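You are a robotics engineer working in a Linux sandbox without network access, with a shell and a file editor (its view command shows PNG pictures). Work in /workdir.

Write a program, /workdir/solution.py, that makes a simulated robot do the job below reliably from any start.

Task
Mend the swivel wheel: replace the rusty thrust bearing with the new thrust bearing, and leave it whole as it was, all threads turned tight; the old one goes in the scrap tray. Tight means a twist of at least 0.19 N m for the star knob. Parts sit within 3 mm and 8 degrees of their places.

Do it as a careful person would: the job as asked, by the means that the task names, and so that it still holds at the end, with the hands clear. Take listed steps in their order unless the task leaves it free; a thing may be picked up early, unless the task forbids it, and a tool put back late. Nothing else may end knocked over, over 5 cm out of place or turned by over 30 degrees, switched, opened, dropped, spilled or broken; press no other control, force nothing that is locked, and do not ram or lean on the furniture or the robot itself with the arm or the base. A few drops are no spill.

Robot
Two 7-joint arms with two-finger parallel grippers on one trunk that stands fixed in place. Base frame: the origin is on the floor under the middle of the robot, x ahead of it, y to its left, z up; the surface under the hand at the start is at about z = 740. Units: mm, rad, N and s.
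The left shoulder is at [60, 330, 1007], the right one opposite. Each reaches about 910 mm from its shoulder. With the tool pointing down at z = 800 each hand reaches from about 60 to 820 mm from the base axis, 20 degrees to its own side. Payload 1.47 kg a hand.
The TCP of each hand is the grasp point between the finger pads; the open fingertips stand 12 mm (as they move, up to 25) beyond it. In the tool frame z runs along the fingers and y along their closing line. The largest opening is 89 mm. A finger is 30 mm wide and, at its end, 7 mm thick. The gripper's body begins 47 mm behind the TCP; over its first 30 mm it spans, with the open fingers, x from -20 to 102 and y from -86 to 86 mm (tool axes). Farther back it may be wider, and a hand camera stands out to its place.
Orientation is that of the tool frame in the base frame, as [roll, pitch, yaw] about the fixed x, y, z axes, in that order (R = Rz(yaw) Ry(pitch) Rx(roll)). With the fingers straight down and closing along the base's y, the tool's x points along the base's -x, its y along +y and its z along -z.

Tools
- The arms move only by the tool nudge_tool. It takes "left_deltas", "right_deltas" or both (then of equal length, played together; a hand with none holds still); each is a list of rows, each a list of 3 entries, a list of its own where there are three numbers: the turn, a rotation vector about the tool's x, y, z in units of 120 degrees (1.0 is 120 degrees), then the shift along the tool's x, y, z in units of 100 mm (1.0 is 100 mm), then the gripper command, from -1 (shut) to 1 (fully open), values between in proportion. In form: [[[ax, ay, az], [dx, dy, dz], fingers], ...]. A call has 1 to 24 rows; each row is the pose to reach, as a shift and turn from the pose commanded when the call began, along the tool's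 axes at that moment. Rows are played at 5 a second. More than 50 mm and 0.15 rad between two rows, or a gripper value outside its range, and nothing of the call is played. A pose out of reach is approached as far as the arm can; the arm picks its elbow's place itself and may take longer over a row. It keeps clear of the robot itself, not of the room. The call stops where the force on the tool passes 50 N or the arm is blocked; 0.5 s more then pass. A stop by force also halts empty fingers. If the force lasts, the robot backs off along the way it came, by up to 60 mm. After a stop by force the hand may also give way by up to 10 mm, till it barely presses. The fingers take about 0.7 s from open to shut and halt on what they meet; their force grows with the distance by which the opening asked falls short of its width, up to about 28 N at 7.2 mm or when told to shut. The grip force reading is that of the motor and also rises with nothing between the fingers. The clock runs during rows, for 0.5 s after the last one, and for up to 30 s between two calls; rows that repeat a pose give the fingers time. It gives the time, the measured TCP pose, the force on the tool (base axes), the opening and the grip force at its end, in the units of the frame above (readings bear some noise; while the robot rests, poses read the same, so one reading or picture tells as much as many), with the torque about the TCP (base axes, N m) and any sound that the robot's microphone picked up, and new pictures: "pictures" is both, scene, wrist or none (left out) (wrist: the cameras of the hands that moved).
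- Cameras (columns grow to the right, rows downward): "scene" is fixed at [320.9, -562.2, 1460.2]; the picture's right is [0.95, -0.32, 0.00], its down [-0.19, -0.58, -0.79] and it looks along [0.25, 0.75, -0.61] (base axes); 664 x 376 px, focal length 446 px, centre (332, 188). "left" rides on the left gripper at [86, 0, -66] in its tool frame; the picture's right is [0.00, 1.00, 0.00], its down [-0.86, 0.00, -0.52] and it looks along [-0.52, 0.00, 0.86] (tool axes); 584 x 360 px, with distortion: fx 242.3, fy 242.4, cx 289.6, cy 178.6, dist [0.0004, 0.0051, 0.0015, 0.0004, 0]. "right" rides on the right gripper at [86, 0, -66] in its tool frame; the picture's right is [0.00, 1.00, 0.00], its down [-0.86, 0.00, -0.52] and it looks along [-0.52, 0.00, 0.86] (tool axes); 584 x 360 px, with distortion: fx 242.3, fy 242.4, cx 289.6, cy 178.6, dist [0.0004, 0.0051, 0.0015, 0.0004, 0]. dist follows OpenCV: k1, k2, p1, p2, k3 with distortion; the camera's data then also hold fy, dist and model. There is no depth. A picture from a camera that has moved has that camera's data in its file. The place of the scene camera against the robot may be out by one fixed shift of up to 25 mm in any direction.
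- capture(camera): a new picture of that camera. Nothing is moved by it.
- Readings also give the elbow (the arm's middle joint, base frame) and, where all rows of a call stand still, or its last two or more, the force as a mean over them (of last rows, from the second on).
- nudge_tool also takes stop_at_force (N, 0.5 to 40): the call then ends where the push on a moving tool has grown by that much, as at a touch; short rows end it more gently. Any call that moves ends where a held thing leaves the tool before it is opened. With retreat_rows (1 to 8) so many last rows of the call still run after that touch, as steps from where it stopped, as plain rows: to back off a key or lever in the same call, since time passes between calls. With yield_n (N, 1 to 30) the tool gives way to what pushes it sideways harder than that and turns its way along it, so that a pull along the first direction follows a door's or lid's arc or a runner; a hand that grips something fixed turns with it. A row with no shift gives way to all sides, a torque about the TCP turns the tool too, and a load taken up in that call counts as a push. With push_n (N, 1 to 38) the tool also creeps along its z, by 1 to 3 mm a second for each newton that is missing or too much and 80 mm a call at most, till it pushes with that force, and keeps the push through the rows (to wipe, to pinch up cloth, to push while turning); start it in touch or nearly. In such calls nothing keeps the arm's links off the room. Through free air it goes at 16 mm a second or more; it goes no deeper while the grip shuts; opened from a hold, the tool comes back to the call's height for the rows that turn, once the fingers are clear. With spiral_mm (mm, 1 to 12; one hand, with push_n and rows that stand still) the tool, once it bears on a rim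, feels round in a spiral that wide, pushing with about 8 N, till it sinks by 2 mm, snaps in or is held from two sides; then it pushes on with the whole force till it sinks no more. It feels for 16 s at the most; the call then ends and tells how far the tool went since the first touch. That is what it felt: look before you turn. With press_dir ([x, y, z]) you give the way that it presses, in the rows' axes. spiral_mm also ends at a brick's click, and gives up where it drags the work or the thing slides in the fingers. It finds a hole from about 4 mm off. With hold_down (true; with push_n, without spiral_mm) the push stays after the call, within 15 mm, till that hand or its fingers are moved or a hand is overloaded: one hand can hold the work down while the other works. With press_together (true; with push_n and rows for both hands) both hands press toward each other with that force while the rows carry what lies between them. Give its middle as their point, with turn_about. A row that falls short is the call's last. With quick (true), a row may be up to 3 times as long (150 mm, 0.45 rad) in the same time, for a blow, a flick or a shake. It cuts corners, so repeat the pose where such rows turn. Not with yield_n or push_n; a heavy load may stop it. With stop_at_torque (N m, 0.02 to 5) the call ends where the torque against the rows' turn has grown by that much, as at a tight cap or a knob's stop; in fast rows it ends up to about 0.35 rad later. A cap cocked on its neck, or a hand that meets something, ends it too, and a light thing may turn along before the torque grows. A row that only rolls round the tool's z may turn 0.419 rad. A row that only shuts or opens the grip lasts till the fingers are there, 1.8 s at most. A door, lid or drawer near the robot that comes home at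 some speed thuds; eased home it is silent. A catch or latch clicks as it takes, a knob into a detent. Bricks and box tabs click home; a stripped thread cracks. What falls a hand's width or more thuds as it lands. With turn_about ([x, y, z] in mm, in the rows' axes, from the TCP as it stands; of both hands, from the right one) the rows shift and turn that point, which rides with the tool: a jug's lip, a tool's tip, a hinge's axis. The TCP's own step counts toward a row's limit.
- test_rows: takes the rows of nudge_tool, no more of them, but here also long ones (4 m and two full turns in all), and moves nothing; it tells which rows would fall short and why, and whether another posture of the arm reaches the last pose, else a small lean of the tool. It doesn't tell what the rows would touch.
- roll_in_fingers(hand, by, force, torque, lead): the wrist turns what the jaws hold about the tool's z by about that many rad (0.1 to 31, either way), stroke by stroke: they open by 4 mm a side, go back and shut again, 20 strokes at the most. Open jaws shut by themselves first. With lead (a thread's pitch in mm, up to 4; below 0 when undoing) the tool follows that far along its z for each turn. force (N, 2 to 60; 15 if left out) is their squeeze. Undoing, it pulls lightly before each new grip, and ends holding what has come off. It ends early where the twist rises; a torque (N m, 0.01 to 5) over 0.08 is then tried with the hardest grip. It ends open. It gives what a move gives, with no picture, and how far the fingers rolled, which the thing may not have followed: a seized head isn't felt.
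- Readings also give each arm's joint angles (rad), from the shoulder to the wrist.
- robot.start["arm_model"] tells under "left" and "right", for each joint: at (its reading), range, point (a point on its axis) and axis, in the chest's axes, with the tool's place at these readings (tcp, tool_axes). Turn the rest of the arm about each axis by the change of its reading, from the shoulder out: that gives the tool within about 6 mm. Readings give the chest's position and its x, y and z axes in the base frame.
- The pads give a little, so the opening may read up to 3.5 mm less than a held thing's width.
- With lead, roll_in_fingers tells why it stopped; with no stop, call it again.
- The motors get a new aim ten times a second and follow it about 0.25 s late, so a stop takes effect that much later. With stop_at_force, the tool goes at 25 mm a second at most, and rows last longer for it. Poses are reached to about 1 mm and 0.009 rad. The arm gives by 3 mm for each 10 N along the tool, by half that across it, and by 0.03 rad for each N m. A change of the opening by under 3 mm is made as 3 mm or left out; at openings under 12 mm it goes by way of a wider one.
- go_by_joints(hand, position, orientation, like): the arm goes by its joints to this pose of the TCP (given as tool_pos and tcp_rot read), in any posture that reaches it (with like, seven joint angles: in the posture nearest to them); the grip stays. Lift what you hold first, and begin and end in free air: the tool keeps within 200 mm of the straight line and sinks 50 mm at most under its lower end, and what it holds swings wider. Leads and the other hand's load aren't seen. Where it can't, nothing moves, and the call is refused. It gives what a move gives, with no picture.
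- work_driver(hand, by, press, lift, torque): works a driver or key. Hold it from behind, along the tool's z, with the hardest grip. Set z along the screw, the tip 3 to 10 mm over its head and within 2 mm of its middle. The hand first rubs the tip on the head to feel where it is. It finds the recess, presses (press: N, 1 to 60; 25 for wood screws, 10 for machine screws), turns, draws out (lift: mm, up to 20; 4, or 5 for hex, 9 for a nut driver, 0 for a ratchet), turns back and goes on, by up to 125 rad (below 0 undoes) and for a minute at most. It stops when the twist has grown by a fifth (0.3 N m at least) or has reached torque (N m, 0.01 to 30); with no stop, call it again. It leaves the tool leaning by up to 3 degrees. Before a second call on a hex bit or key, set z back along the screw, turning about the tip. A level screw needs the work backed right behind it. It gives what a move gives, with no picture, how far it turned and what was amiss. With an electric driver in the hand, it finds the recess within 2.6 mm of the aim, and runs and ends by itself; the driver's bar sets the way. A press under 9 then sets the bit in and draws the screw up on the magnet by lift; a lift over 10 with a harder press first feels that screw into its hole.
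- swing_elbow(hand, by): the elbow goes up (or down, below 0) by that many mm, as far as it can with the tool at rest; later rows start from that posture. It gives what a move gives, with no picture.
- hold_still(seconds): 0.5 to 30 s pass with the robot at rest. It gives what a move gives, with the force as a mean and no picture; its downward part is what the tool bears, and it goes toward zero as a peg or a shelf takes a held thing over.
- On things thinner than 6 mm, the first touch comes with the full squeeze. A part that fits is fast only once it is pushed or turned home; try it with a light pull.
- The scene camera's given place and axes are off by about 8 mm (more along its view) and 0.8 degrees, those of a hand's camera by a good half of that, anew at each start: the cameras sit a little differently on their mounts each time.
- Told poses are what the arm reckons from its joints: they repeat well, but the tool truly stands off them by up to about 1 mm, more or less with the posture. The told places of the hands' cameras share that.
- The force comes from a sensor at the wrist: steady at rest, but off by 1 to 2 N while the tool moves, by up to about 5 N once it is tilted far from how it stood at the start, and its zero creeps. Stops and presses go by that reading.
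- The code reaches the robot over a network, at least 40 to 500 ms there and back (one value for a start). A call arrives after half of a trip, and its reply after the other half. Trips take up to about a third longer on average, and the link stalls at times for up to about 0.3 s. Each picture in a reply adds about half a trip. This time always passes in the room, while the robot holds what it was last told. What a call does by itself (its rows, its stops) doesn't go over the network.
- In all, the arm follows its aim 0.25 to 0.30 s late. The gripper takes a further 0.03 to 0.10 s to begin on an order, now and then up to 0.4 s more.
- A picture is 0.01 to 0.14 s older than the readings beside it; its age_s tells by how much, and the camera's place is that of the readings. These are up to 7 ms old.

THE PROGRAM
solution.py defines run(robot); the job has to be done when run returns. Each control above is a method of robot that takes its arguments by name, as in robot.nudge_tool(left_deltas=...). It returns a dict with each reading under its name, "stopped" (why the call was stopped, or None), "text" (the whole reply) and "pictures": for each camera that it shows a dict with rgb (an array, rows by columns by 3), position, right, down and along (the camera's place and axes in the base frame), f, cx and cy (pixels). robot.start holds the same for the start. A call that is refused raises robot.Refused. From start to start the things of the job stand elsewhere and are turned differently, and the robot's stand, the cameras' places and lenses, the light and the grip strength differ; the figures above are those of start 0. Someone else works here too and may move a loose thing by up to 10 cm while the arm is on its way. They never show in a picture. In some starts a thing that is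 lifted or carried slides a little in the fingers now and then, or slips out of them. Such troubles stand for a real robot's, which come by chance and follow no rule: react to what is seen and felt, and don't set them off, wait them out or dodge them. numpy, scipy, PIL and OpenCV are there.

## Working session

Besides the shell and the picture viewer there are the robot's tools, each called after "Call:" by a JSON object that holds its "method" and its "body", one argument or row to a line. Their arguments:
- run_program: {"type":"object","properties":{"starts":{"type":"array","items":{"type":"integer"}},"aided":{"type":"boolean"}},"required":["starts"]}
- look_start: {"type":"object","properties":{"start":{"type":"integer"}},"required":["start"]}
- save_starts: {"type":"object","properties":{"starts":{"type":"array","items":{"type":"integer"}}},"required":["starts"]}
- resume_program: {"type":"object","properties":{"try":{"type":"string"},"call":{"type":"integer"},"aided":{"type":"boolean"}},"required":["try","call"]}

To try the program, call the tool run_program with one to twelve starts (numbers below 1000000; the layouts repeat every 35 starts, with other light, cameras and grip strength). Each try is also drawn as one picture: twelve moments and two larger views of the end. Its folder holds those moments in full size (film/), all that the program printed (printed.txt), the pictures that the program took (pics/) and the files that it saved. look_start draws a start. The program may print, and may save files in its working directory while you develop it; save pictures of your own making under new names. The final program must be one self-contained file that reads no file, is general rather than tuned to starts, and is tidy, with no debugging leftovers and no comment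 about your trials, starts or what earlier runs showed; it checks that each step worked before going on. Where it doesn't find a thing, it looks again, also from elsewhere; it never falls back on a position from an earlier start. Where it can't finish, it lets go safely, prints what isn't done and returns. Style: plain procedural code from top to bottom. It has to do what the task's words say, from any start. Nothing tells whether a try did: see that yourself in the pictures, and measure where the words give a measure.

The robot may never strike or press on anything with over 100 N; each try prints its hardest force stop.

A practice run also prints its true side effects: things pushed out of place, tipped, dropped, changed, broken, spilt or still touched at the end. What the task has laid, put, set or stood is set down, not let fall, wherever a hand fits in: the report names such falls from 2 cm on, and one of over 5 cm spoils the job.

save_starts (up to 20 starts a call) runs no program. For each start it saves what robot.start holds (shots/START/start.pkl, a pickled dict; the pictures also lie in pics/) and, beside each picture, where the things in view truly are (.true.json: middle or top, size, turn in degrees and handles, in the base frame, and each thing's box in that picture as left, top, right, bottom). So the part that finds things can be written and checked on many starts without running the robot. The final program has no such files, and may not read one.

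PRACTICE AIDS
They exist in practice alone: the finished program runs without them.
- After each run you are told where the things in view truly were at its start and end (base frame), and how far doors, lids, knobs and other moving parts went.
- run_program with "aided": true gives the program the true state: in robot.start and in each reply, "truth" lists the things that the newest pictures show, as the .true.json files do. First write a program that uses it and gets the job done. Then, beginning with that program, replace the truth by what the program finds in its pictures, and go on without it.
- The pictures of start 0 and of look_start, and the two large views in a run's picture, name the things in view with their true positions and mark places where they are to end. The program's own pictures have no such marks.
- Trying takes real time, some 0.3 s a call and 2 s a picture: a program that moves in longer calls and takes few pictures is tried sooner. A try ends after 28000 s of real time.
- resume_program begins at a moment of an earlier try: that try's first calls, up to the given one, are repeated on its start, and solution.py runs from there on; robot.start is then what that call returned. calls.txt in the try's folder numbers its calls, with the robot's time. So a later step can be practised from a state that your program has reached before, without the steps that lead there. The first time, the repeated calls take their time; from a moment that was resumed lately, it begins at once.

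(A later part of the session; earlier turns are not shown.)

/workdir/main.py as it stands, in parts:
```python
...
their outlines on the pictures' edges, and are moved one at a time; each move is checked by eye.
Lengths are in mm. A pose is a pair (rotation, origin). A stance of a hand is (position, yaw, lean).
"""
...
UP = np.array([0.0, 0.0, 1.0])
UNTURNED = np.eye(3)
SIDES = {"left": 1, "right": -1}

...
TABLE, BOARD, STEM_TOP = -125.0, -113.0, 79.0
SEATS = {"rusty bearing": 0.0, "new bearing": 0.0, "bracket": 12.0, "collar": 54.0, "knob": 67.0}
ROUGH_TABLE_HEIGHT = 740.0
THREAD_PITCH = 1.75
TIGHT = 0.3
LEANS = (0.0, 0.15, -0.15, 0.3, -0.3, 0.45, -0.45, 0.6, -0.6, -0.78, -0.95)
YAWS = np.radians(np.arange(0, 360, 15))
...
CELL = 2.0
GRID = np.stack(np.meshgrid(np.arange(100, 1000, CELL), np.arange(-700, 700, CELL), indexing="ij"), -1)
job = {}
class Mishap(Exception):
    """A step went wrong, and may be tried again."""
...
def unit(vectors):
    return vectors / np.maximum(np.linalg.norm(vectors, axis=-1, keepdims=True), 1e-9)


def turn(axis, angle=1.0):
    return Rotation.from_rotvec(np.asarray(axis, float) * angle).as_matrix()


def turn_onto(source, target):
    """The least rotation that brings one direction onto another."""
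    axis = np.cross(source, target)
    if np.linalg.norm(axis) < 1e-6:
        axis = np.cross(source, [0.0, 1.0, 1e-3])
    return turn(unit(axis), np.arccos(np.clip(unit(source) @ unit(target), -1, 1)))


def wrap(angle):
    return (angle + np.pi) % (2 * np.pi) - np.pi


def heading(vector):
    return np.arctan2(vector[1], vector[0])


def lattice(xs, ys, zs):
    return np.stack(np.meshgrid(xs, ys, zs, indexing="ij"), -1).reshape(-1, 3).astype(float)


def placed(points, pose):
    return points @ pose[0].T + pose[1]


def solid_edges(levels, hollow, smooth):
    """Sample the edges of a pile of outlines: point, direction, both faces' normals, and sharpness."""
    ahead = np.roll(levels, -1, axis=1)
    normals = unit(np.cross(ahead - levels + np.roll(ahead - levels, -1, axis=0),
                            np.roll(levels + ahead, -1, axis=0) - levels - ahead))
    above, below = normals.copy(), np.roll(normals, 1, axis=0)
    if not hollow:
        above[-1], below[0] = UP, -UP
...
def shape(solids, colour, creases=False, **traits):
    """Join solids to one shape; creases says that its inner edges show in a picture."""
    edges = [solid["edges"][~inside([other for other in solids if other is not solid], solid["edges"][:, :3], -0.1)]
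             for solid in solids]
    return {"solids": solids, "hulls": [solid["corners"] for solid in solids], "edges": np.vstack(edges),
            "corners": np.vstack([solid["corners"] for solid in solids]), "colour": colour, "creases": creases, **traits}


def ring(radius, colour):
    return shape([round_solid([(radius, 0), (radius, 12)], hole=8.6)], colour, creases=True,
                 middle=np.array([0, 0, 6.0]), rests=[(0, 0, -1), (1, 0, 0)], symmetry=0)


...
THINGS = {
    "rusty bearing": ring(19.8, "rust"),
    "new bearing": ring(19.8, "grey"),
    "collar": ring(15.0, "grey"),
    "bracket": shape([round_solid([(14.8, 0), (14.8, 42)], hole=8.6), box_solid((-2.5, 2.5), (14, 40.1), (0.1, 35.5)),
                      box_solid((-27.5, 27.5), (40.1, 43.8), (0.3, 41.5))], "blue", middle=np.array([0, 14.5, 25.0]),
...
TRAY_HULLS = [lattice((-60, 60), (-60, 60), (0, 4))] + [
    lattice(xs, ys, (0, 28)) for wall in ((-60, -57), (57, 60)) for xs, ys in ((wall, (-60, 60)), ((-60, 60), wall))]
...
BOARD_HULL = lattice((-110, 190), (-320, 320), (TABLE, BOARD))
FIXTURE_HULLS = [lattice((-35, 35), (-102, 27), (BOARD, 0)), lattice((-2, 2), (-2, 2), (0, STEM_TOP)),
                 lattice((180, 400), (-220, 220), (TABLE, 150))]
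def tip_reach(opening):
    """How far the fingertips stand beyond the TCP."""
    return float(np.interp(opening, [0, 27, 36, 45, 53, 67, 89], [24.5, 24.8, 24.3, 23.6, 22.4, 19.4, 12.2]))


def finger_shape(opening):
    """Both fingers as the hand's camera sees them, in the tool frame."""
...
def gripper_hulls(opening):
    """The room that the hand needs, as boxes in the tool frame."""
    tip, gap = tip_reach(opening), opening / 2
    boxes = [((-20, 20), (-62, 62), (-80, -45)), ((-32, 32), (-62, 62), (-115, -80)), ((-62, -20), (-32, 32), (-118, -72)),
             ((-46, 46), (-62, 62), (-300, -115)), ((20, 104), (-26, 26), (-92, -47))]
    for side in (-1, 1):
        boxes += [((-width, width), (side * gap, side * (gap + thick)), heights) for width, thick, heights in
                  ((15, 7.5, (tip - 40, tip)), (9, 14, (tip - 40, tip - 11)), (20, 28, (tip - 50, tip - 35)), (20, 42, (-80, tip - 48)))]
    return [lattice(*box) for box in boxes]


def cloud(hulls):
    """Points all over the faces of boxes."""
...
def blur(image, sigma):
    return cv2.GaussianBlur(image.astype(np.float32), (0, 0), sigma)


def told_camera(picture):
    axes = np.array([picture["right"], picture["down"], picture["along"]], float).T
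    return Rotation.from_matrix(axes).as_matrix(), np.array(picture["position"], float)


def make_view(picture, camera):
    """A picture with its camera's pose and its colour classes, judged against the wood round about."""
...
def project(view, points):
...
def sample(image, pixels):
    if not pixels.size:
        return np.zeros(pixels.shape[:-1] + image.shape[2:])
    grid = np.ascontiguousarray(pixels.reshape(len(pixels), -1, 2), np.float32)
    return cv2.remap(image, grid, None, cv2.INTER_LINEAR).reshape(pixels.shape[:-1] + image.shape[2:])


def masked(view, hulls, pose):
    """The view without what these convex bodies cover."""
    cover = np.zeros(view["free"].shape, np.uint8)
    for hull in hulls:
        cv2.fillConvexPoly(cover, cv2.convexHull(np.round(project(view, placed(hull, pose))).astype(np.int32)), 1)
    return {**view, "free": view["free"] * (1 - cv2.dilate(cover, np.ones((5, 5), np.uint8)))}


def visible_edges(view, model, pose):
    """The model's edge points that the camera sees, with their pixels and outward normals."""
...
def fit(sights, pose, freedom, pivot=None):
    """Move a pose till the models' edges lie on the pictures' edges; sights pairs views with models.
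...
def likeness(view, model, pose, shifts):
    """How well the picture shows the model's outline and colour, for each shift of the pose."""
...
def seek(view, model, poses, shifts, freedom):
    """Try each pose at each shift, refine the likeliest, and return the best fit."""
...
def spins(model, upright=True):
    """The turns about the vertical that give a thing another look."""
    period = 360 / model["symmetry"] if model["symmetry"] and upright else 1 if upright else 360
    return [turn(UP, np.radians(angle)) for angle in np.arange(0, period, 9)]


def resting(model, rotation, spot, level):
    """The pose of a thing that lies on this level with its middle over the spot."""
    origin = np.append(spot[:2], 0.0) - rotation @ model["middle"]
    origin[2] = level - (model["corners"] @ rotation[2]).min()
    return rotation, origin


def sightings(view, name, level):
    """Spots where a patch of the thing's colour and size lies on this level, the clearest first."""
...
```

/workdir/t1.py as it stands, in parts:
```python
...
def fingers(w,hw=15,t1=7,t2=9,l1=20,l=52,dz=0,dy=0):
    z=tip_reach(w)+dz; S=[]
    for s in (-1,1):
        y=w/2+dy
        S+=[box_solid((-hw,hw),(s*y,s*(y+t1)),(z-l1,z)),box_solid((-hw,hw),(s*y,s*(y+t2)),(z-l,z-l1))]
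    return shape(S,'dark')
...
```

```bash
cd /workdir && python3 - <<'E'
s=open('main.py').read()
s=s.replace("A pose is a pair (rotation, origin). A stance of a hand is (position, yaw, lean).","A pose is a pair (rotation, origin). A hand's stance is (x, y, z, yaw, lean).")
s=s.replace("UNTURNED = np.eye(3)\n","RAISE = np.array([0.0, 0.0, 1.0, 0.0, 0.0])\nUNTURNED = np.eye(3)\n")
s=s.replace("((-20, 20), (-62, 62), (-80, -45))","((-20, 20), (-62, 62), (-80, -47))").replace("((20, 104), (-26, 26), (-92, -47))","((20, 104), (-26, 26), (-92, -47))")
s=s.replace('''def placed(points, pose):
    return points @ pose[0].T + pose[1]
''','''def placed(points, pose):
    return points @ pose[0].T + pose[1]


def chained(outer, inner):
    return outer[0] @ inner[0], placed(inner[1], outer)


def inverse(pose):
    return pose[0].T, -pose[1] @ pose[0]
''')
s+='''

# ---------------------------------------------------------------- moving


def order(control, **arguments):
    try:
        job["now"] = getattr(job["robot"], control)(**arguments)
    except job["robot"].Refused as refusal:
        raise Mishap(f"{control} was refused: {refusal}") from None
    return job["now"]["stopped"] or ""


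def reading(name):
    return np.array(job["now"][f"{job['hand']}_{name}"], float)


def tool_pose():
    return Rotation.from_euler("xyz", reading("tcp_rot")).as_matrix(), reading("tool_pos")


def pose_of(stance):
    """At yaw 0 the camera is on the robot's side; a lean over 0 lowers the camera's side."""
    return turn(UP, stance[3]) @ turn([0, 1, 0], -stance[4]) @ np.diag([-1.0, 1.0, -1.0]), np.array(stance[:3])


def bearing_from_shoulder(hand, stance):
    return heading(stance[:3] - job["shoulders"][hand])


def present_stance():
    """The stance of the working hand, with its yaw counted as the wrist is wound."""
    axes, position = tool_pose()
    wound = bearing_from_shoulder(job["hand"], position) + np.pi + SIDES[job["hand"]] * reading("joint angles")[6]
    yaw = wound + wrap(np.arctan2(-axes[0, 1], axes[1, 1]) - wound)
    return np.r_[position, yaw, np.arctan2(-axes[2, 0], -axes[2, 2])]


def unwound(target):
    """The same stance, with the yaw that the wrist gets to without passing the end of its roll."""
    yaw, line = present_stance()[3], bearing_from_shoulder(job["hand"], target)
    change = wrap(target[3] - yaw)
    return np.r_[target[:3], yaw + change if abs(change) < 0.2 else line + (target[3] - line) % (2 * np.pi), target[4]]


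def strain(hand, stance):
    """How awkward a stance is for the arm; endless where it is out of reach."""
    along = pose_of(stance)[0][:, 2]
    arm = stance[:3] - 247 * along - job["shoulders"][hand]
    slack = 649 - np.linalg.norm(arm - 76 * unit(arm - (arm @ along) * along))
    roll = abs(wrap(stance[3] - bearing_from_shoulder(hand, stance)))
    if slack < 0 or roll < 0.2 or stance[0] < 230:
        return np.inf
    return 0.15 * max(0, 30 - slack) + 4 * max(0, 0.6 - roll)


def play(rows, **options):
    """Play (turn, shift) rows with the working hand, and notice a load that has got away."""
    grip = float(np.clip(job["openings"][job["hand"]] / 44.5 - 1, -1, 1))
    rows = [[(np.array(spin) / np.radians(120)).tolist(), (np.array(shift) / 100).tolist(), grip] for spin, shift in rows]
    stopped = order("nudge_tool", **{job["hand"] + "_deltas": rows}, **options)
    name = job["held"]
    if name and ("held thing" in stopped or reading("grip_width") < 19):
        job["held"], job["traces"][name] = None, placed(THINGS[name]["middle"], chained(tool_pose(), job["hold"]))
        raise Mishap(f"the {name} slipped out of the fingers")
    return stopped


def stand_still(**options):
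    return play([((0, 0, 0), (0, 0, 0))], **options)


def set_opening(opening):
    job["openings"][job["hand"]] = opening
    stand_still()


def move(target, step=30.0, touch=None):
    """Go straight to a stance. With touch, stop at that force, and tell whether that happened."""
    target = unwound(target)
    for _ in range(8):
        (axes, here), start = tool_pose(), present_stance()
        count = int(max(np.linalg.norm((target - start)[:3]) / step, np.abs(target - start)[3:].sum() / 0.12)) + 1
        poses = [pose_of(start + (target - start) * row / count) for row in range(1, min(count, 24) + 1)]
        rows = [(Rotation.from_matrix(axes.T @ rotation).as_rotvec(), (origin - here) @ axes) for rotation, origin in poses]
        stopped = play(rows, **({"stop_at_force": touch} if touch else {}))
        if stopped and touch:
            return True
        if stopped or count <= 24:
            break
    miss = np.abs(target - present_stance())
    if stopped or miss[:3].max() > 6 or miss[3:].max() > 0.08:
        raise Mishap(f"the hand fell short: {stopped or 'out of reach'}")
    return False


def height_map(margin, skip=None):
    """The height of whatever is known to stand on the table, widened by a margin."""
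    bodies = [placed(hull, job["stack"]) for hull in [BOARD_HULL] + FIXTURE_HULLS]
    for name, pose in job["places"].items():
        if name != skip:
            bodies += [placed(hull, pose) for hull in (TRAY_HULLS if name == "tray" else THINGS[name]["hulls"])]
    heights = np.full(GRID.shape[:2], job["stack"][1][2] + TABLE, np.float32)
    for body in sorted(bodies, key=lambda body: body[:, 2].max()):
        cv2.fillConvexPoly(heights, cv2.convexHull(np.stack(cells(body)[::-1], 1)), float(body[:, 2].max()))
    size = 2 * round(margin / CELL) + 1
    return cv2.dilate(heights, cv2.getStructuringElement(cv2.MORPH_ELLIPSE, (size, size)))


def cells(points):
    index = np.clip(np.round((points[:, :2] - GRID[0, 0]) / CELL), 0, np.array(GRID.shape[:2]) - 1).astype(np.int32)
    return index[:, 0], index[:, 1]


def rise(heights, points):
    """How far these points must go up to be clear of the height map."""
    return float((heights[cells(points)] - points[:, 2]).max())


def hand_cloud():
    """The working hand with its load, as points in the tool frame."""
    points = cloud(gripper_hulls(float(reading("grip_width"))))
    if job["held"]:
        points = np.vstack([points, placed(cloud(THINGS[job["held"]]["hulls"]), job["hold"])])
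    return points


def is_near(target):
    miss = np.abs(unwound(target) - present_stance())
    return miss[:3].max() < 8 and miss[3:].max() < 0.15


def travel(target):
    """Go to a stance: straight up, across over all that is in the way, and straight down."""
    start, target = present_stance(), unwound(target)
    if not is_near(target):
        heights, points = height_map(14), hand_cloud()
        clear = 11 + max(stance[2] + rise(heights, placed(points, pose_of(stance))) for stance in np.linspace(start, target, 30))
        for end in (start, target):
            if end[2] < clear - 2:
                move(end + RAISE * (clear - end[2]))
    move(target)


def lift_clear(least=40.0):
    """Rise straight up, gently, till the hand and its load are over what they were among."""
    start = present_stance()
    lift = max(least, 11 + rise(height_map(6), placed(hand_cloud(), pose_of(start))))
    return not move(start + RAISE * lift, step=5, touch=10)


def rest_stance(hand):
    return np.array([300.0, 400.0 * SIDES[hand], 1150.0, 0.8 * SIDES[hand], 0.0])


def use(hand):
    """Go on with this hand; the other one waits out of the way."""
    if hand != job["hand"]:
        (travel if job["stack"] else move)(rest_stance(job["hand"]))
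        job["hand"] = hand
    if hand not in job["mounts"]:
        calibrate()


# ---------------------------------------------------------------- looking


def snapshot():
    stand_still(pictures="wrist")
    return job["now"]["pictures"][job["hand"]]


def calibrate():
    """Find where the hand's camera truly sits, from the outline of the fingers over the table."""
    side = SIDES[job["hand"]]
    for x, y, yaw in ((340, 160, 0.2), (300, 60, 0.5), (380, 260, 1.0)):
        move(np.array([x, side * y, 1100, side * yaw, -0.6]))
        sights = []
        for opening in (46, 89):
            set_opening(opening)
            picture = snapshot()
            told = chained(inverse(tool_pose()), told_camera(picture))
            sights.append((make_view(picture, told), finger_shape(float(reading("grip_width")))))
        shifts = lattice(*[np.arange(-15, 15.1, 1.25)] * 3)
        scores = sum(likeness(view, fingers, (UNTURNED, np.zeros(3)), shifts) for view, fingers in sights)
        pose, share = max((fit(sights, (UNTURNED, shift), [5, 5, 5, 0.008, 0.008, 0.008], told[1])
                           for shift in shifts[np.argsort(-scores)[:6]]), key=lambda entry: entry[1])
        if share > 0.6:
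            job["mounts"][job["hand"]] = chained(inverse(pose), told)
            return
    raise Mishap("the fingers aren't clear in the hand's camera")


def look():
    """A view from the working hand, less what its fingers hide."""
    picture = snapshot()
    view = make_view(picture, chained(tool_pose(), job["mounts"][job["hand"]]))
    view = masked(view, gripper_hulls(float(reading("grip_width")))[5:], tool_pose())
    if job["held"]:
        measure_hold(view)
        view = masked(view, THINGS[job["held"]]["hulls"], chained(tool_pose(), job["hold"]))
    return view


def look_at(point, nearest=180.0):
    """A view of a point from as near as the arms and the room allow."""
    heights, points, options = height_map(14), hand_cloud(), []
    axes, eye = job["mounts"][job["hand"]]
    for hand in [job["hand"]] if job["held"] else SIDES:
        for distance, yaw, lean in lattice(nearest + np.array([0, 60, 140]), YAWS, (0, 0.3, -0.3, -0.6)):
            stance = np.r_[point - pose_of([0, 0, 0, yaw, lean])[0] @ (eye + distance * axes[:, 2]), yaw, lean]
            sight_line = np.linspace(placed(eye, pose_of(stance)), point, 20)[:-3]
            cost = strain(hand, stance) + distance / 10 + 6 * abs(lean) + effort(hand, stance)
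            if cost < np.inf and rise(heights, placed(points, pose_of(stance))) < -11:
                options.append((cost + 40 * (rise(heights, sight_line) > 0), hand, stance))
    if not options:
        return None
    _, hand, stance = min(options, key=lambda option: option[0])
    use(hand)
    travel(stance)
    return look()


def effort(hand, stance):
    return abs(unwound(stance)[3] - present_stance()[3]) if hand == job["hand"] else 25.0


def measure_hold(view):
    """Bring up to date how the load sits between the fingers."""
    model, (rotation, origin) = THINGS[job["held"]], job["hold"]
    view = {**view, "camera": job["mounts"][job["hand"]]}
    if model["colour"] != "dark":
        view["free"] = np.ones_like(view["free"])
    middle = placed(model["middle"], job["hold"])
    shifts = lattice(np.arange(-8, 8.1, 1), [0], np.arange(-8, 14.1, 1))
    turned = [rotation @ spin for spin in (spins(model) if job["held"] == "knob" else [UNTURNED])]
    best, best_share = None, 0.25
    for tilts, looseness in (([0.0], 0.003), (np.arange(-0.9, 0.91, 0.1), 0.1)):
        poses = [centred(model, turn([0, 1, 0], tilt) @ way, middle) for tilt in tilts for way in turned]
        pose, share = seek(view, model, poses, shifts, [3, 0.5, 3, 0.003, looseness, 0.2 if job["held"] == "knob" else 0.01])
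        if share > best_share:
            best, best_share = pose, share + 0.1
        if share > 0.75:
            break
    if best:
        job["hold"] = best


def centred(model, rotation, middle):
    """The pose in the tool frame of a thing that the fingers have shut on."""
    across = model["corners"] @ rotation[1]
    origin = middle - rotation @ model["middle"]
    origin[1] = -(across.min() + across.max()) / 2
    return rotation, origin


def on_stem(name):
    offset = job["places"][name][1] - job["stack"][1]
    return np.linalg.norm(offset[:2]) < 5 and -5 < offset[2] < STEM_TOP + 5


def accept(view, name, pose, share):
    """Note a thing's pose if both its outline and its colour are there."""
    model = THINGS[name]
    _, pixels, normals = visible_edges(view, model, pose)
    pixels = pixels - 2.5 * normals
    free = sample(view["free"], pixels)
    colour = (sample(view["colours"][model["colour"]], pixels) * free).sum() / max(free.sum(), 1)
    if share < 0.42 or colour < 0.25:
        return False
    job["places"][name] = pose
    job["traces"][name] = placed(model["middle"], pose)
    return True


def see_on_stem(view, name):
    model, (rotation, origin) = THINGS[name], job["stack"]
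    poses = [(spin @ rotation, origin + SEATS[name] * UP) for spin in spins(model)]
    shifts = lattice([0], [0], np.arange(0, STEM_TOP - SEATS[name] + 1))
    return accept(view, name, *seek(view, model, poses, shifts, [0.8, 0.8, 1.2, 0.01, 0.01, 0.15]))


def see_loose(view, name):
    """Find a loose thing in the view: first as it was last seen, then lying any way, anywhere."""
    model, floor = THINGS[name], job["stack"][1][2]
    shifts, freedom = lattice(*[np.arange(-16, 16.1, 2)] * 2, [0]), [4, 4, 1.2, 0.005, 0.005, 0.15]
    if name in job["places"]:
        pose = job["places"][name]
        lowest = placed(model["corners"], pose)[:, 2].min()
        level = min(floor + np.array([TABLE, BOARD, BOARD + 4, 0]), key=lambda level: abs(level - lowest))
        found, share = seek(view, model, [resting(model, pose[0], placed(model["middle"], pose), level)], shifts, freedom)
        if share > 0.6 and accept(view, name, found, share):
            return True
    for spot in sightings(view, name, floor + TABLE + 6)[:3]:
        poses = [resting(model, spin @ turn_onto(np.array(down, float), -UP), spot, floor + level)
                 for down in model["rests"] for spin in spins(model, down[2] in (-1, 1)) for level in (TABLE, BOARD)]
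        if accept(view, name, *seek(view, model, poses, shifts, freedom)):
            return True
    return False


def see(view, name):
    over_stem = np.linalg.norm((job["traces"][name] - job["stack"][1])[:2]) < 30
    return over_stem and see_on_stem(view, name) or see_loose(view, name)


def surveys(name):
    """Views of the table from one side after another."""
    yield from job.pop("first views " + name, [])
    yield make_view(*(lambda picture: (picture, told_camera(picture)))(job["robot"].capture(camera="scene")["pictures"]["scene"]))
    for offset in ((-160, 0), (0, 160), (0, -160), (90, 0), (-200, 250), (-200, -250)):
        view = look_at(placed(np.array([*offset, TABLE]), job["stack"]), 330)
        if view:
            yield view


def find(name):
    """Look for a thing where it was last, then all round, and go near to make sure."""
    job["places"].pop(name, None)
    table = job["stack"][1][2] + TABLE
    nearest = 280 if name == "tray" else 180
    if name in job["traces"]:
        trace = job["traces"][name]
        if np.linalg.norm((trace - job["stack"][1])[:2]) < 30:
            view = look_at(job["stack"][1] + (SEATS[name] + 25) * UP)
            if view and see_on_stem(view, name):
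                return
        view = look_at(np.r_[trace[:2], table + 15], nearest + 50)
        if view and see_loose(view, name):
            return
    for far_view in surveys(name):
        for spot in sightings(far_view, name, table + 6)[:2]:
            view = look_at(spot, nearest)
            if view and see_loose(view, name):
                return
    raise Mishap(f"the {name} isn't to be seen")


def guess_stack(views):
    """The likeliest place for a dark knob over a blue tube over a rusty ring."""
    places = lattice(np.arange(250, 900, 5), np.arange(-500, 500, 5), ROUGH_TABLE_HEIGHT - TABLE + np.arange(-30, 31, 10))
    votes = np.zeros(len(places))
    for view in views:
        facing = unit((view["camera"][1] - places) * [1, 1, 0])
        seen = [sample(blur(view["colours"][colour] * view["free"], 1.5),
                       project(view, places + radius * facing + height * UP).reshape(-1, 200, 2)).ravel()
                for colour, radius, height in (("dark", 0, 88), ("blue", 15, 26), ("rust", 19, 8))]
        votes += np.prod(np.array(seen) + 0.15, axis=0)
    return places[votes.argmax()]


def measure_stack(guess):
    """Fit the knob from three sides for the stem's place, and the bracket for the way it faces."""
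    knob, line = THINGS["knob"], bearing_from_shoulder(job["hand"], guess)
    side = SIDES[job["hand"]]
    move(np.r_[guess + [-45 * np.cos(line), -45 * np.sin(line), 160], line + 0.5 * side, 0])
    shifts = lattice(*[np.arange(-24, 24.1, 3)] * 2, np.arange(-24, 24.1, 8))
    freedom = [5, 5, 5, 0.003, 0.003, 0.2]
    pose, share = seek(look(), knob, [(spin, guess + SEATS["knob"] * UP) for spin in spins(knob)], shifts, freedom)
    if share < 0.4:
        return False
    views = []
    for angle in (0.5, 0.5 + np.pi / 2, 0.5 + np.pi):
        move(np.r_[pose[1] + 58 * UP, line + angle * side, 0])
        views.append(look())
        pose, share = fit([(view, knob) for view in views], pose, freedom)
    origin = pose[1] - SEATS["knob"] * UP
    views = [masked(masked(view, knob["hulls"], pose), THINGS["collar"]["hulls"], (UNTURNED, origin + SEATS["collar"] * UP))
             for view in views]
    bracket, seat = THINGS["bracket"], origin + SEATS["bracket"] * UP
    spin = max(spins(bracket), key=lambda spin: sum(likeness(view, bracket, (spin, seat), np.zeros((1, 3)))[0] for view in views))
    (rotation, _), bracket_share = fit([(view, bracket) for view in views], (spin, seat), [1, 1, 1, 0.003, 0.003, 0.2])
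    if min(share, bracket_share) < 0.4:
        return False
    job["stack"] = turn(UP, heading(rotation[:, 0])), origin
    for name in ("rusty bearing", "bracket", "collar", "knob"):
        job["places"][name] = pose if name == "knob" else (job["stack"][0], origin + SEATS[name] * UP)
        job["traces"][name] = job["places"][name][1]
    return True


def find_stack():
    views = [make_view(picture, told_camera(picture)) for picture in job["robot"].start["pictures"].values()]
    for name in ("tray", "new bearing"):
        job["first views " + name] = list(views)
    for x, y in ((330, 60), (420, 250), (420, -80)):
        guess = guess_stack(views)
        job["main"] = min(SIDES, key=lambda hand: np.linalg.norm(guess - job["shoulders"][hand]) + 10 * SIDES[hand])
        if not job["mounts"]:
            job["hand"] = next(hand for hand in SIDES if hand != job["main"])
        use(job["main"])
        if measure_stack(guess):
            return
        move(present_stance() + 40 * RAISE)
        move(np.array([x, SIDES[job["hand"]] * y, 1120, 0.3 * SIDES[job["hand"]], 0]))
        views.append(look())
    raise Mishap("the swivel wheel isn't to be seen")


# ---------------------------------------------------------------- planning


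def grip_lines(name):
    """The directions along which the fingers can shut on a thing, each with the points that they meet."""
    model, pose = THINGS[name], job["places"][name]
    corners = placed(model["corners"], pose)
    if name == "bracket":
        lines = [(pose[0][:, 1], corners), (pose[0][:, 0], placed(model["hulls"][0], pose))]
    elif abs(pose[0][2, 2]) < 0.95:
        lines = [(unit(np.cross(UP, pose[0][:, 2])), corners)]
    else:
        angles = heading(pose[0][:, 0]) + np.arange(5) * 2 * np.pi / 5 if name == "knob" else YAWS[:12]
        lines = [(turn(UP, angle)[:, 0], corners) for angle in angles]
    return [(sign * line, body) for line, body in lines for sign in (1, -1) if abs(line[2]) < 0.35]


def upright_lean(hold):
    """The lean of the hand at which its load stands upright."""
    return np.arctan2(-hold[0][0, 2], -hold[0][2, 2])


def plan_pick(name, goal):
    """The best grip on a thing: hand, stance, width, and the thing's pose in the tool frame."""
    model, pose = THINGS[name], job["places"][name]
    heights, wide = height_map(6), height_map(16, skip=name)
    floor = placed(model["corners"], pose)[:, 2].min()
    lift_off = job["stack"][1][2] + STEM_TOP + 11 - floor if on_stem(name) else 45
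    best = {}
    for number, (line, body) in enumerate(grip_lines(name)):
        across = unit(line * [1, 1, 0])
        width, yaw = np.ptp(body @ across), heading(across) - np.pi / 2
        middle = placed(model["middle"] * ([1, 0, 1] if len(body) < len(model["corners"]) else 1), pose)
        middle += across * ((body @ across).min() + width / 2 - middle @ across)
        straighten = turn_onto(line, across)
        gripped = straighten @ pose[0], middle + straighten @ (pose[1] - middle)
        points, reach = cloud(gripper_hulls(min(89, width + 18))), tip_reach(width)
        for lean, ahead in lattice(LEANS, np.arange(0, 13, 2), [0])[:, :2]:
            axes = pose_of([0, 0, 0, yaw, lean])[0]
            tip = middle - 9 * UP + np.sign(lean) * ahead * np.cross(across, UP)
            hand_points = placed(points, (axes, tip - reach * axes[:, 2]))
            lift = max(0, 2 + rise(heights, hand_points), 2 + floor - tip[2] + 15 * abs(np.sin(lean)))
            stance = np.r_[tip - reach * axes[:, 2] + lift * UP, yaw, lean]
            sideways, _, depth = (tip + lift * UP - middle) @ axes
            bite = min(depth, 14 - abs(sideways), 7)
            if bite < 1.2 or (lean == 0 and ahead):
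                continue
            hold = chained(inverse(pose_of(stance)), gripped)
            left_over = abs(upright_lean(hold) - np.clip(upright_lean(hold), min(LEANS), max(LEANS)))
            cost = -3 * bite + 5 * abs(lean) + 0.1 * ahead + 40 * left_over + 4 * (width < 35 and name == "bracket")
            cost += 3 * (rise(wide, hand_points + lift * UP) > 0)
            for hand in [job["main"]] if on_stem(name) else SIDES:
                total = cost + strain(hand, stance) + strain(hand, stance + RAISE * lift_off) + effort(hand, stance)
                key = hand, lean, number if name == "bracket" else 0
                if total < best.get(key, (np.inf,))[0]:
                    best[key] = total, hand, stance, width, hold
    options = [option[1:] for option in sorted(best.values(), key=lambda option: option[0])]
    if not options:
        raise Mishap(f"there is no room to take the {name}")
    return next((option for option in options if goal == "table" or plan_put(option[0], name, *option[2:], goal)), options[0])


def free_spots(hand):
    """Places on the table with room all round, which both hands reach."""
    table = job["stack"][1][2] + TABLE
    spots = lattice(np.arange(300, 700, 20), np.arange(-400, 401, 20), [table])
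    spots = spots[height_map(76)[cells(spots)] < table + 1]
    for taken in job["taken spots"]:
        spots = spots[np.linalg.norm(spots - taken, axis=1) > 70]
    spans = np.max([np.linalg.norm((spots - shoulder)[:, :2], axis=1) for shoulder in job["shoulders"].values()], axis=0)
    cost = np.linalg.norm(spots - job["stack"][1], axis=1) + 3 * np.maximum(0, spans - 680)
    return spots[np.argsort(cost)[:4]]


def plan_put(hand, name, width, hold, goal):
    """Where a load goes down: the spot, the stance at which it lands, the lowest one, and the one above."""
    model, upright = THINGS[name], upright_lean(hold)
    lean, yaws, tilts = np.clip(upright, min(LEANS) - 0.1, max(LEANS) + 0.1), YAWS, (0, 0.15, -0.15, 0.3, -0.3)
    if goal != "table" and abs(lean - upright) > 0.01:
        return None
    if goal == "stem":
        if hand != job["main"] or (name == "knob" and abs(upright) > 0.12):
            return None
        spots, tilts = [job["stack"][1] + (STEM_TOP - 1 if name == "knob" else SEATS[name]) * UP], [0]
        if name == "knob":
            yaws = [bearing_from_shoulder(hand, spots[0]) - 0.8]
        if name == "bracket":
            yaws = [heading(job["stack"][0][:, 0]) - heading((pose_of([0, 0, 0, 0, lean])[0] @ hold[0])[:, 0])]
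    else:
        spots = [job["places"]["tray"][1] + 4 * UP] if goal == "tray" else free_spots(hand)
    heights, wide = height_map(6, skip=name), height_map(16, skip=name)
    points, load = cloud(gripper_hulls(width + 14)), placed(cloud(model["hulls"]), hold)
    anchor = hold[1] if goal == "stem" else placed(model["middle"], hold)
    options = []
    for (rank, yaw, tilt) in lattice(range(len(spots)), yaws, tilts):
        spot, axes = spots[int(rank)], pose_of([0, 0, 0, yaw, lean + tilt])[0]
        landing = np.r_[spot - axes @ anchor, yaw, lean + tilt]
        landing[2] = spot[2] - (placed(model["corners"], hold) @ axes[2]).min()
        hand_points = placed(points, pose_of(landing))
        hand_lift = rise(heights, hand_points) + 1 + tip_reach(width) - tip_reach(width + 14)
        hover = landing + RAISE * max(14 if goal == "stem" else 45, 11 + rise(heights, placed(load, pose_of(landing))))
        cost = strain(hand, landing) + strain(hand, hover) + effort(hand, landing) + 2 * rank + 40 * abs(tilt)
        cost += max(0, hand_lift) + 3 * (rise(wide, hand_points) > max(0, hand_lift))
        if hand_lift < 16 and cost < np.inf:
            options.append((cost, spot, landing, landing + RAISE * max(-6, hand_lift), hover))
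    return min(options, key=lambda option: option[0])[1:] if options else None


# ---------------------------------------------------------------- the work


def take_hold(name, hold):
    job["held"], job["hold"] = name, hold
    job["openings"][job["hand"]] = 0
    del job["places"][name]


def let_go():
    name, job["held"] = job["held"], None
    if name:
        job["places"][name] = chained(tool_pose(), job["hold"])
        job["traces"][name] = placed(THINGS[name]["middle"], job["places"][name])
    set_opening(min(89, max(44, float(reading("grip_width")) + 14)))


def confirm(name):
    """See the thing from where the hand is, or else go and find it."""
    if not see(look(), name):
        find(name)


def pick(name, goal):
    for _ in range(6):
        hand, stance, width, hold = plan_pick(name, goal)
        use(hand)
        job["openings"][hand] = min(89, width + 18)
        travel(stance + 45 * RAISE)
        confirm(name)
        if reached(name, goal):
            return
        hand, stance, width, hold = plan_pick(name, goal)
        if hand == job["hand"] and is_near(stance + 45 * RAISE):
            break
    else:
        raise Mishap(f"the {name} doesn't stay in one place")
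    job["openings"][hand] = min(89, width + 18)
    move(stance + 40 * RAISE)
    if move(stance, step=4, touch=7):
        raise Mishap(f"the fingers met something on the way to the {name}")
    hold = chained(inverse(tool_pose()), chained(pose_of(stance), hold))
    set_opening(0)
    if abs(reading("grip_width") - width) > 9 or reading("grip_width") < 19:
        raise Mishap(f"the fingers missed the {name}")
    take_hold(name, (hold[0], hold[1]))
    if not lift_clear():
        move(stance, step=3, touch=10)
        let_go()
        raise Mishap(f"the {name} sticks")
    look()


def reach_for_knob():
    """Bring the open fingers round the knob on the stem."""
    use(job["main"])
    job["openings"][job["hand"]] = 64
    start, height = present_stance(), job["places"]["knob"][1][2] + 35
    yaw = start[3] if is_near(np.r_[job["stack"][1][:2], start[2:]]) else bearing_from_shoulder(job["hand"], job["stack"][1]) + np.pi
    stance = np.r_[job["stack"][1][:2], height, yaw, 0]
    travel(stance + 24 * RAISE)
    if move(stance, step=4, touch=7):
        raise Mishap("the fingers met something on the way to the knob")


def roll_knob(direction, torque):
    """Turn the knob stroke by stroke till the wrist tells why it can go no further."""
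    for _ in range(6):
        move(np.r_[job["stack"][1][:2], present_stance()[2:4], 0])
        stopped = order("roll_in_fingers", hand=job["hand"], by=31 * direction, force=25, torque=torque,
                        lead=THREAD_PITCH * direction)
        if stopped:
            return stopped
    return "it turns on and on"


def unscrew():
    reach_for_knob()
    hold = chained(inverse(tool_pose()), job["places"]["knob"])
    stopped = roll_knob(-1, 0.8)
    if "come off" not in stopped:
        raise Mishap(f"the knob didn't come off: {stopped}")
    take_hold("knob", hold)
    if not lift_clear(10):
        let_go()
        raise Mishap("the knob is still on its thread")
    look()


def start_thread(unloaded):
    """Give the knob most of a turn under a light push, and tell by a light pull whether it has caught."""
    about = (job["hold"][1] * [1, 1, 0]).tolist()
    axis = tool_pose()[0].T @ -UP
    play([(axis * angle, (0, 0, 0)) for angle in np.linspace(0, 2.2, 18)[1:]], push_n=5, turn_about=about)
    play([(axis * angle, (0, 0, 0)) for angle in np.linspace(0, 2.2, 18)[1:]], push_n=5, turn_about=about)
    for _ in range(6):
        play([((0, 0, 0), (0, 0, -1.0))] * 3)
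        if reading("contact_force")[2] < unloaded - 2.5:
            play([((0, 0, 0), (0, 0, 0.8))])
            return True
    return False


def is_bare(view, spot):
    points = spot + lattice(*[np.arange(-30, 31, 5)] * 2, [0])
    free = sample(view["free"], project(view, points))
    return ((1 - sample(view["colours"]["wood"], project(view, points))) * free).mean() < 0.12


def put(name, goal):
    """Set the load down at its goal or, where that can't be done from this grip, on the table."""
    nudges = [(0, 0), (0, 0), (1.5, 0), (-1.5, 0), (0, 1.5), (0, -1.5)]
    for _ in range(14):
        width = float(reading("grip_width"))
        if goal != "table" and not (nudges and plan_put(job["hand"], name, width, job["hold"], goal)):
            goal = "table"
        plan = plan_put(job["hand"], name, width, job["hold"], goal)
        if not plan:
            break
        travel(plan[3])
        view, unloaded = look(), reading("contact_force")[2]
        if goal == "tray" and not see_loose(view, "tray"):
            find("tray")
        plan = plan_put(job["hand"], name, width, job["hold"], goal)
        if not plan or not is_near(np.r_[plan[3][:2], present_stance()[2], plan[3][3:]]):
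            continue
        spot, landing, lowest, hover = plan
        if goal == "table" and not is_bare(view, spot):
            job["taken spots"].append(spot)
            continue
        nudge = np.r_[nudges.pop(0), 0, 0, 0] if goal == "stem" else 0
        move(hover + nudge)
        touched = move(lowest + nudge, step=2, touch=4)
        short = present_stance()[2] - landing[2]
        if name == "knob" and goal == "stem":
            landed = touched and short < 8 and start_thread(unloaded)
        else:
            landed = short < 17
        if landed:
            let_go()
            lift_clear(24 if name == "knob" and goal == "stem" else 45)
            confirm(name)
            return
        if goal == "table":
            job["taken spots"].append(spot)
        lift_clear(5)
        look()
    raise Mishap(f"there is nowhere to put the {name}")


def reached(name, goal):
    if name not in job["places"]:
        return False
    rotation, origin = pose = job["places"][name]
    height = origin[2] - job["stack"][1][2]
    if goal == "stem":
        askew = name == "bracket" and abs(wrap(heading(rotation[:, 0]) - heading(job["stack"][0][:, 0]))) > 0.08
        return on_stem(name) and not askew and (name == "knob" or height < SEATS[name] + 2.5)
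    in_tray = placed(placed(THINGS[name]["middle"], pose), inverse(job["places"]["tray"]))
    in_tray = np.abs(in_tray[:2]).max() < 52 and in_tray[2] < 30
    return in_tray if goal == "tray" else not in_tray and rotation[2, 2] > 0.97 and height < BOARD + 4


def back_off():
    """After a mishap: open an empty hand, and draw straight up."""
    try:
        if not job["held"]:
            let_go()
        lift_clear(20)
    except Mishap as mishap:
        print(mishap)


def transfer(name, goal):
    """Bring a part to the table, the tray or the stem, whatever befalls it on the way."""
    unsure = False
    for _ in range(8):
        try:
            if not job["held"]:
                if unsure or name not in job["places"]:
                    find(name)
                if reached(name, goal):
                    return
                if name == "knob" and on_stem(name):
                    unscrew()
                else:
                    pick(name, goal)
            if job["held"]:
                put(name, goal)
            unsure = False
        except Mishap as mishap:
            print(f"Trying again: {mishap}.")
            back_off()
            unsure = True
    if not reached(name, goal):
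        raise Mishap(f"the {name} couldn't be brought to the {goal}")


def feels_tight():
    """Grip the knob and twist on in small steps, till the wrist reads the torque that is wanted."""
    move(np.r_[job["stack"][1][:2], present_stance()[2], bearing_from_shoulder(job["hand"], job["stack"][1]) + np.pi, 0])
    unloaded = reading("wrist_torque")[2]
    set_opening(0)
    twist = 0.0
    for _ in range(12):
        play([((0, 0, 0.02), (0, 0, 0))] * 3)
        twist = reading("wrist_torque")[2] - unloaded
        if twist > TIGHT:
            break
    set_opening(64)
    return twist > TIGHT


def tighten():
    for _ in range(4):
        try:
            transfer("knob", "stem")
            reach_for_knob()
            roll_knob(1, TIGHT)
            tight = feels_tight()
            lift_clear(24)
            confirm("knob")
            if tight and on_stem("knob") and job["places"]["knob"][1][2] < job["stack"][1][2] + SEATS["knob"] + 2.5:
                return
        except Mishap as mishap:
            print(f"Trying again: {mishap}.")
            back_off()
    raise Mishap("the knob isn't tight on its seat")


def withdraw():
    """Set down whatever is still held, and take the hand out of the way."""
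    try:
        if job["held"]:
            travel(np.r_[free_spots(job["hand"])[0] + 90 * UP, present_stance()[3:]])
            move(present_stance() - 90 * RAISE, step=2, touch=4)
            let_go()
            lift_clear()
        if job["stack"]:
            travel(rest_stance(job["hand"]))
    except Mishap as mishap:
        print(f"The hand isn't clear: {mishap}.")


def run(robot):
    start = robot.start
    chest = np.array(start["chest axes"]).T, np.array(start["chest position"])
    job.clear()
    job.update({"robot": robot, "now": start, "hand": "left", "held": None, "stack": None, "places": {}, "traces": {},
                "mounts": {}, "taken spots": [], "openings": {hand: 89 for hand in SIDES},
                "shoulders": {hand: placed(np.array(start["arm_model"][hand]["point"][0]), chest) for hand in SIDES}})
    steps = [("knob", "table"), ("collar", "table"), ("bracket", "table"), ("rusty bearing", "tray"),
             ("new bearing", "stem"), ("bracket", "stem"), ("collar", "stem"), ("knob", "stem")]
    try:
        find_stack()
        find("tray")
        find("new bearing")
        while steps:
            transfer(*steps[0])
            steps.pop(0)
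        tighten()
        print("The new bearing is in, the knob is tight, and the rusty bearing is in the tray.")
    except Mishap as mishap:
        print(f"Stopped: {mishap}. Not done:", *(f"{name} to the {goal}," for name, goal in steps), "tightening the knob.")
    withdraw()
'''
open('main.py','w').write(s)
E
cat > t7.py <<'E'
import main as M, pickle, json, numpy as np, time
np.set_printoptions(precision=1,suppress=True)
for s in range(35):
    st=pickle.load(open(f'shots/{s}/start.pkl','rb'))
    T={}
    for c in ('scene','left','right'):
        T.update({t['name']:t for t in json.load(open(f'shots/{s}/pics/000_{c}.true.json'))['things']})
    t0=time.time()
    views={k:M.make_view(p,M.told_camera(p)) for k,p in st['pictures'].items()}
    g=M.guess_stack(list(views.values())); k=np.array(T['star knob']['centre'])-[0,0,80]
    M.job.update(stack=(np.eye(3),k),places={n:(np.eye(3),k+M.SEATS[n]*M.UP) for n in ('rusty bearing','bracket','collar','knob')})
    out=[]
    for n,p in (('tray',T['scrap']['top']),('new bearing',T['new thrust bearing']['centre'])):
        for c,v in views.items():
            S=M.sightings(v,n,746); d=np.linalg.norm(S[:,:2]-p[:2],axis=1)
            out.append(f"{c[0]}{d.argmin() if len(d) and d.min()<40 else '-'}/{len(d)}({d.min() if len(d) else 0:.0f})")
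    print(s,g-k,*out,round(time.time()-t0,1))
E
python3 t7.py
```

```text
0 [ 10.  -5. -10.] s0/1(6) r0/1(4) l0/1(15) s18/23(10) r2/9(6) l3/7(12) 0.6
1 [  5.   0. -10.] s0/1(19) r0/1(3) l0/1(6) s-/13(292) r2/14(13) l0/27(5) 0.5
2 [ 20. -20. -30.] s0/1(27) r0/1(7) l0/1(8) s10/28(17) r3/11(13) l1/9(6) 0.5
3 [5. 0. 0.] s0/1(24) r0/1(3) l0/1(10) s5/25(15) r1/11(19) l5/10(11) 0.6
4 [ 10.   5. -10.] s0/1(19) r0/1(8) l0/1(1) s0/19(24) r0/12(10) l0/6(2) 0.5
5 [-5.  5.  0.] s0/1(7) r0/1(11) l0/1(1) s0/25(6) r1/7(13) l1/24(4) 0.5
6 [ 0. -5. 10.] s0/1(20) r0/1(13) l0/1(23) s20/28(32) r1/4(18) l1/12(14) 0.5
7 [-20.  -5.  10.] s0/1(13) r0/1(6) l0/1(13) s3/17(16) r2/26(9) l3/25(16) 0.5
8 [ 15.   0. -10.] s0/1(20) r0/1(3) l0/1(20) s1/20(13) r12/23(8) l6/24(10) 0.5
9 [0. 5. 0.] s0/1(27) r0/1(11) l0/1(3) s-/24(106) r2/33(17) l15/26(6) 0.5
10 [ 20.   5. -20.] s0/1(21) r0/1(9) l0/1(3) s-/22(120) r1/16(16) l7/15(6) 0.5
11 [ 10.  15. -10.] s0/1(15) r0/1(7) l0/1(7) s1/23(19) r2/28(8) l0/26(4) 0.6
12 [0. 0. 0.] s0/1(15) r0/1(3) l0/1(17) s1/17(16) r1/11(8) l1/17(9) 0.7
13 [ 5. -5.  0.] s0/1(11) r0/1(12) l0/1(15) s1/27(13) r3/13(10) l0/11(9) 0.7
14 [  5. -10.   0.] s0/1(3) r0/1(7) l0/1(17) s0/21(10) r1/13(7) l1/14(6) 0.6
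15 [ 10.  -5. -10.] s0/1(14) r0/1(3) l0/1(17) s19/24(22) r11/14(11) l1/9(12) 0.8
16 [ 10.   5. -20.] s0/1(25) r0/1(1) l0/1(6) s2/23(30) r0/11(4) l0/6(8) 0.6
17 [-15.   0.  10.] s0/1(23) r0/1(1) l0/1(14) s0/10(32) r1/11(8) l2/8(4) 0.6
18 [0. 0. 0.] s0/1(8) r0/1(7) l0/1(7) s1/20(6) r1/19(6) l0/16(4) 0.6
19 [  5.  -5. -10.] s0/1(10) r0/1(7) l0/1(16) s4/22(16) r3/11(5) l4/13(13) 0.7
20 [ 10.   5. -10.] s0/1(8) r0/1(6) l0/1(14) s0/23(8) r0/9(14) l5/16(9) 0.5
21 [  5.  -5. -10.] s0/1(19) r0/1(4) l0/1(7) s0/30(17) r1/9(14) l0/4(1) 0.6
22 [-30.  10.  20.] s0/1(10) r0/1(3) l0/1(10) s2/21(11) r8/19(1) l4/29(11) 0.6
23 [0. 0. 0.] s0/1(17) r0/1(9) l0/1(13) s0/22(18) r0/8(1) l0/12(6) 0.6
24 [ 25. -15. -30.] s0/1(27) r0/1(7) l0/1(16) s0/21(17) r2/21(1) l7/25(10) 0.6
25 [-25.   5.  20.] s0/1(32) r0/1(5) l0/1(11) s-/25(47) r6/23(3) l0/27(0) 0.6
26 [-15.   0.  10.] s0/1(10) r0/1(4) l0/1(12) s2/21(25) r1/12(18) l6/24(7) 0.6
27 [-25. -20.  30.] s0/1(16) r0/1(13) l0/1(27) s1/17(16) r11/21(16) l2/17(8) 0.6
28 [ 10.  10. -30.] s0/1(16) r0/1(6) l0/1(18) s8/25(8) r15/17(3) l2/15(12) 0.7
29 [0. 0. 0.] s0/1(39) r0/1(7) l0/1(13) s5/18(19) r10/17(15) l5/15(6) 0.8
30 [5. 0. 0.] s0/1(1) r0/1(13) l0/1(11) s2/12(13) r1/9(11) l1/5(10) 0.7
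31 [ 10.   5. -10.] s0/1(24) r0/1(11) l0/1(5) s5/21(35) r12/25(11) l12/23(2) 0.5
32 [ 15.  10. -10.] s0/1(32) r0/1(14) l0/1(9) s4/21(31) r5/22(22) l5/15(7) 0.6
33 [-15.  -5.  10.] s0/1(18) r0/1(7) l0/1(1) s0/22(15) r0/14(1) l0/17(5) 0.6
34 [ -5. -10.   0.] s0/1(14) r0/1(9) l0/1(7) s-/18(91) r-/8(76) l3/15(12) 0.5
```

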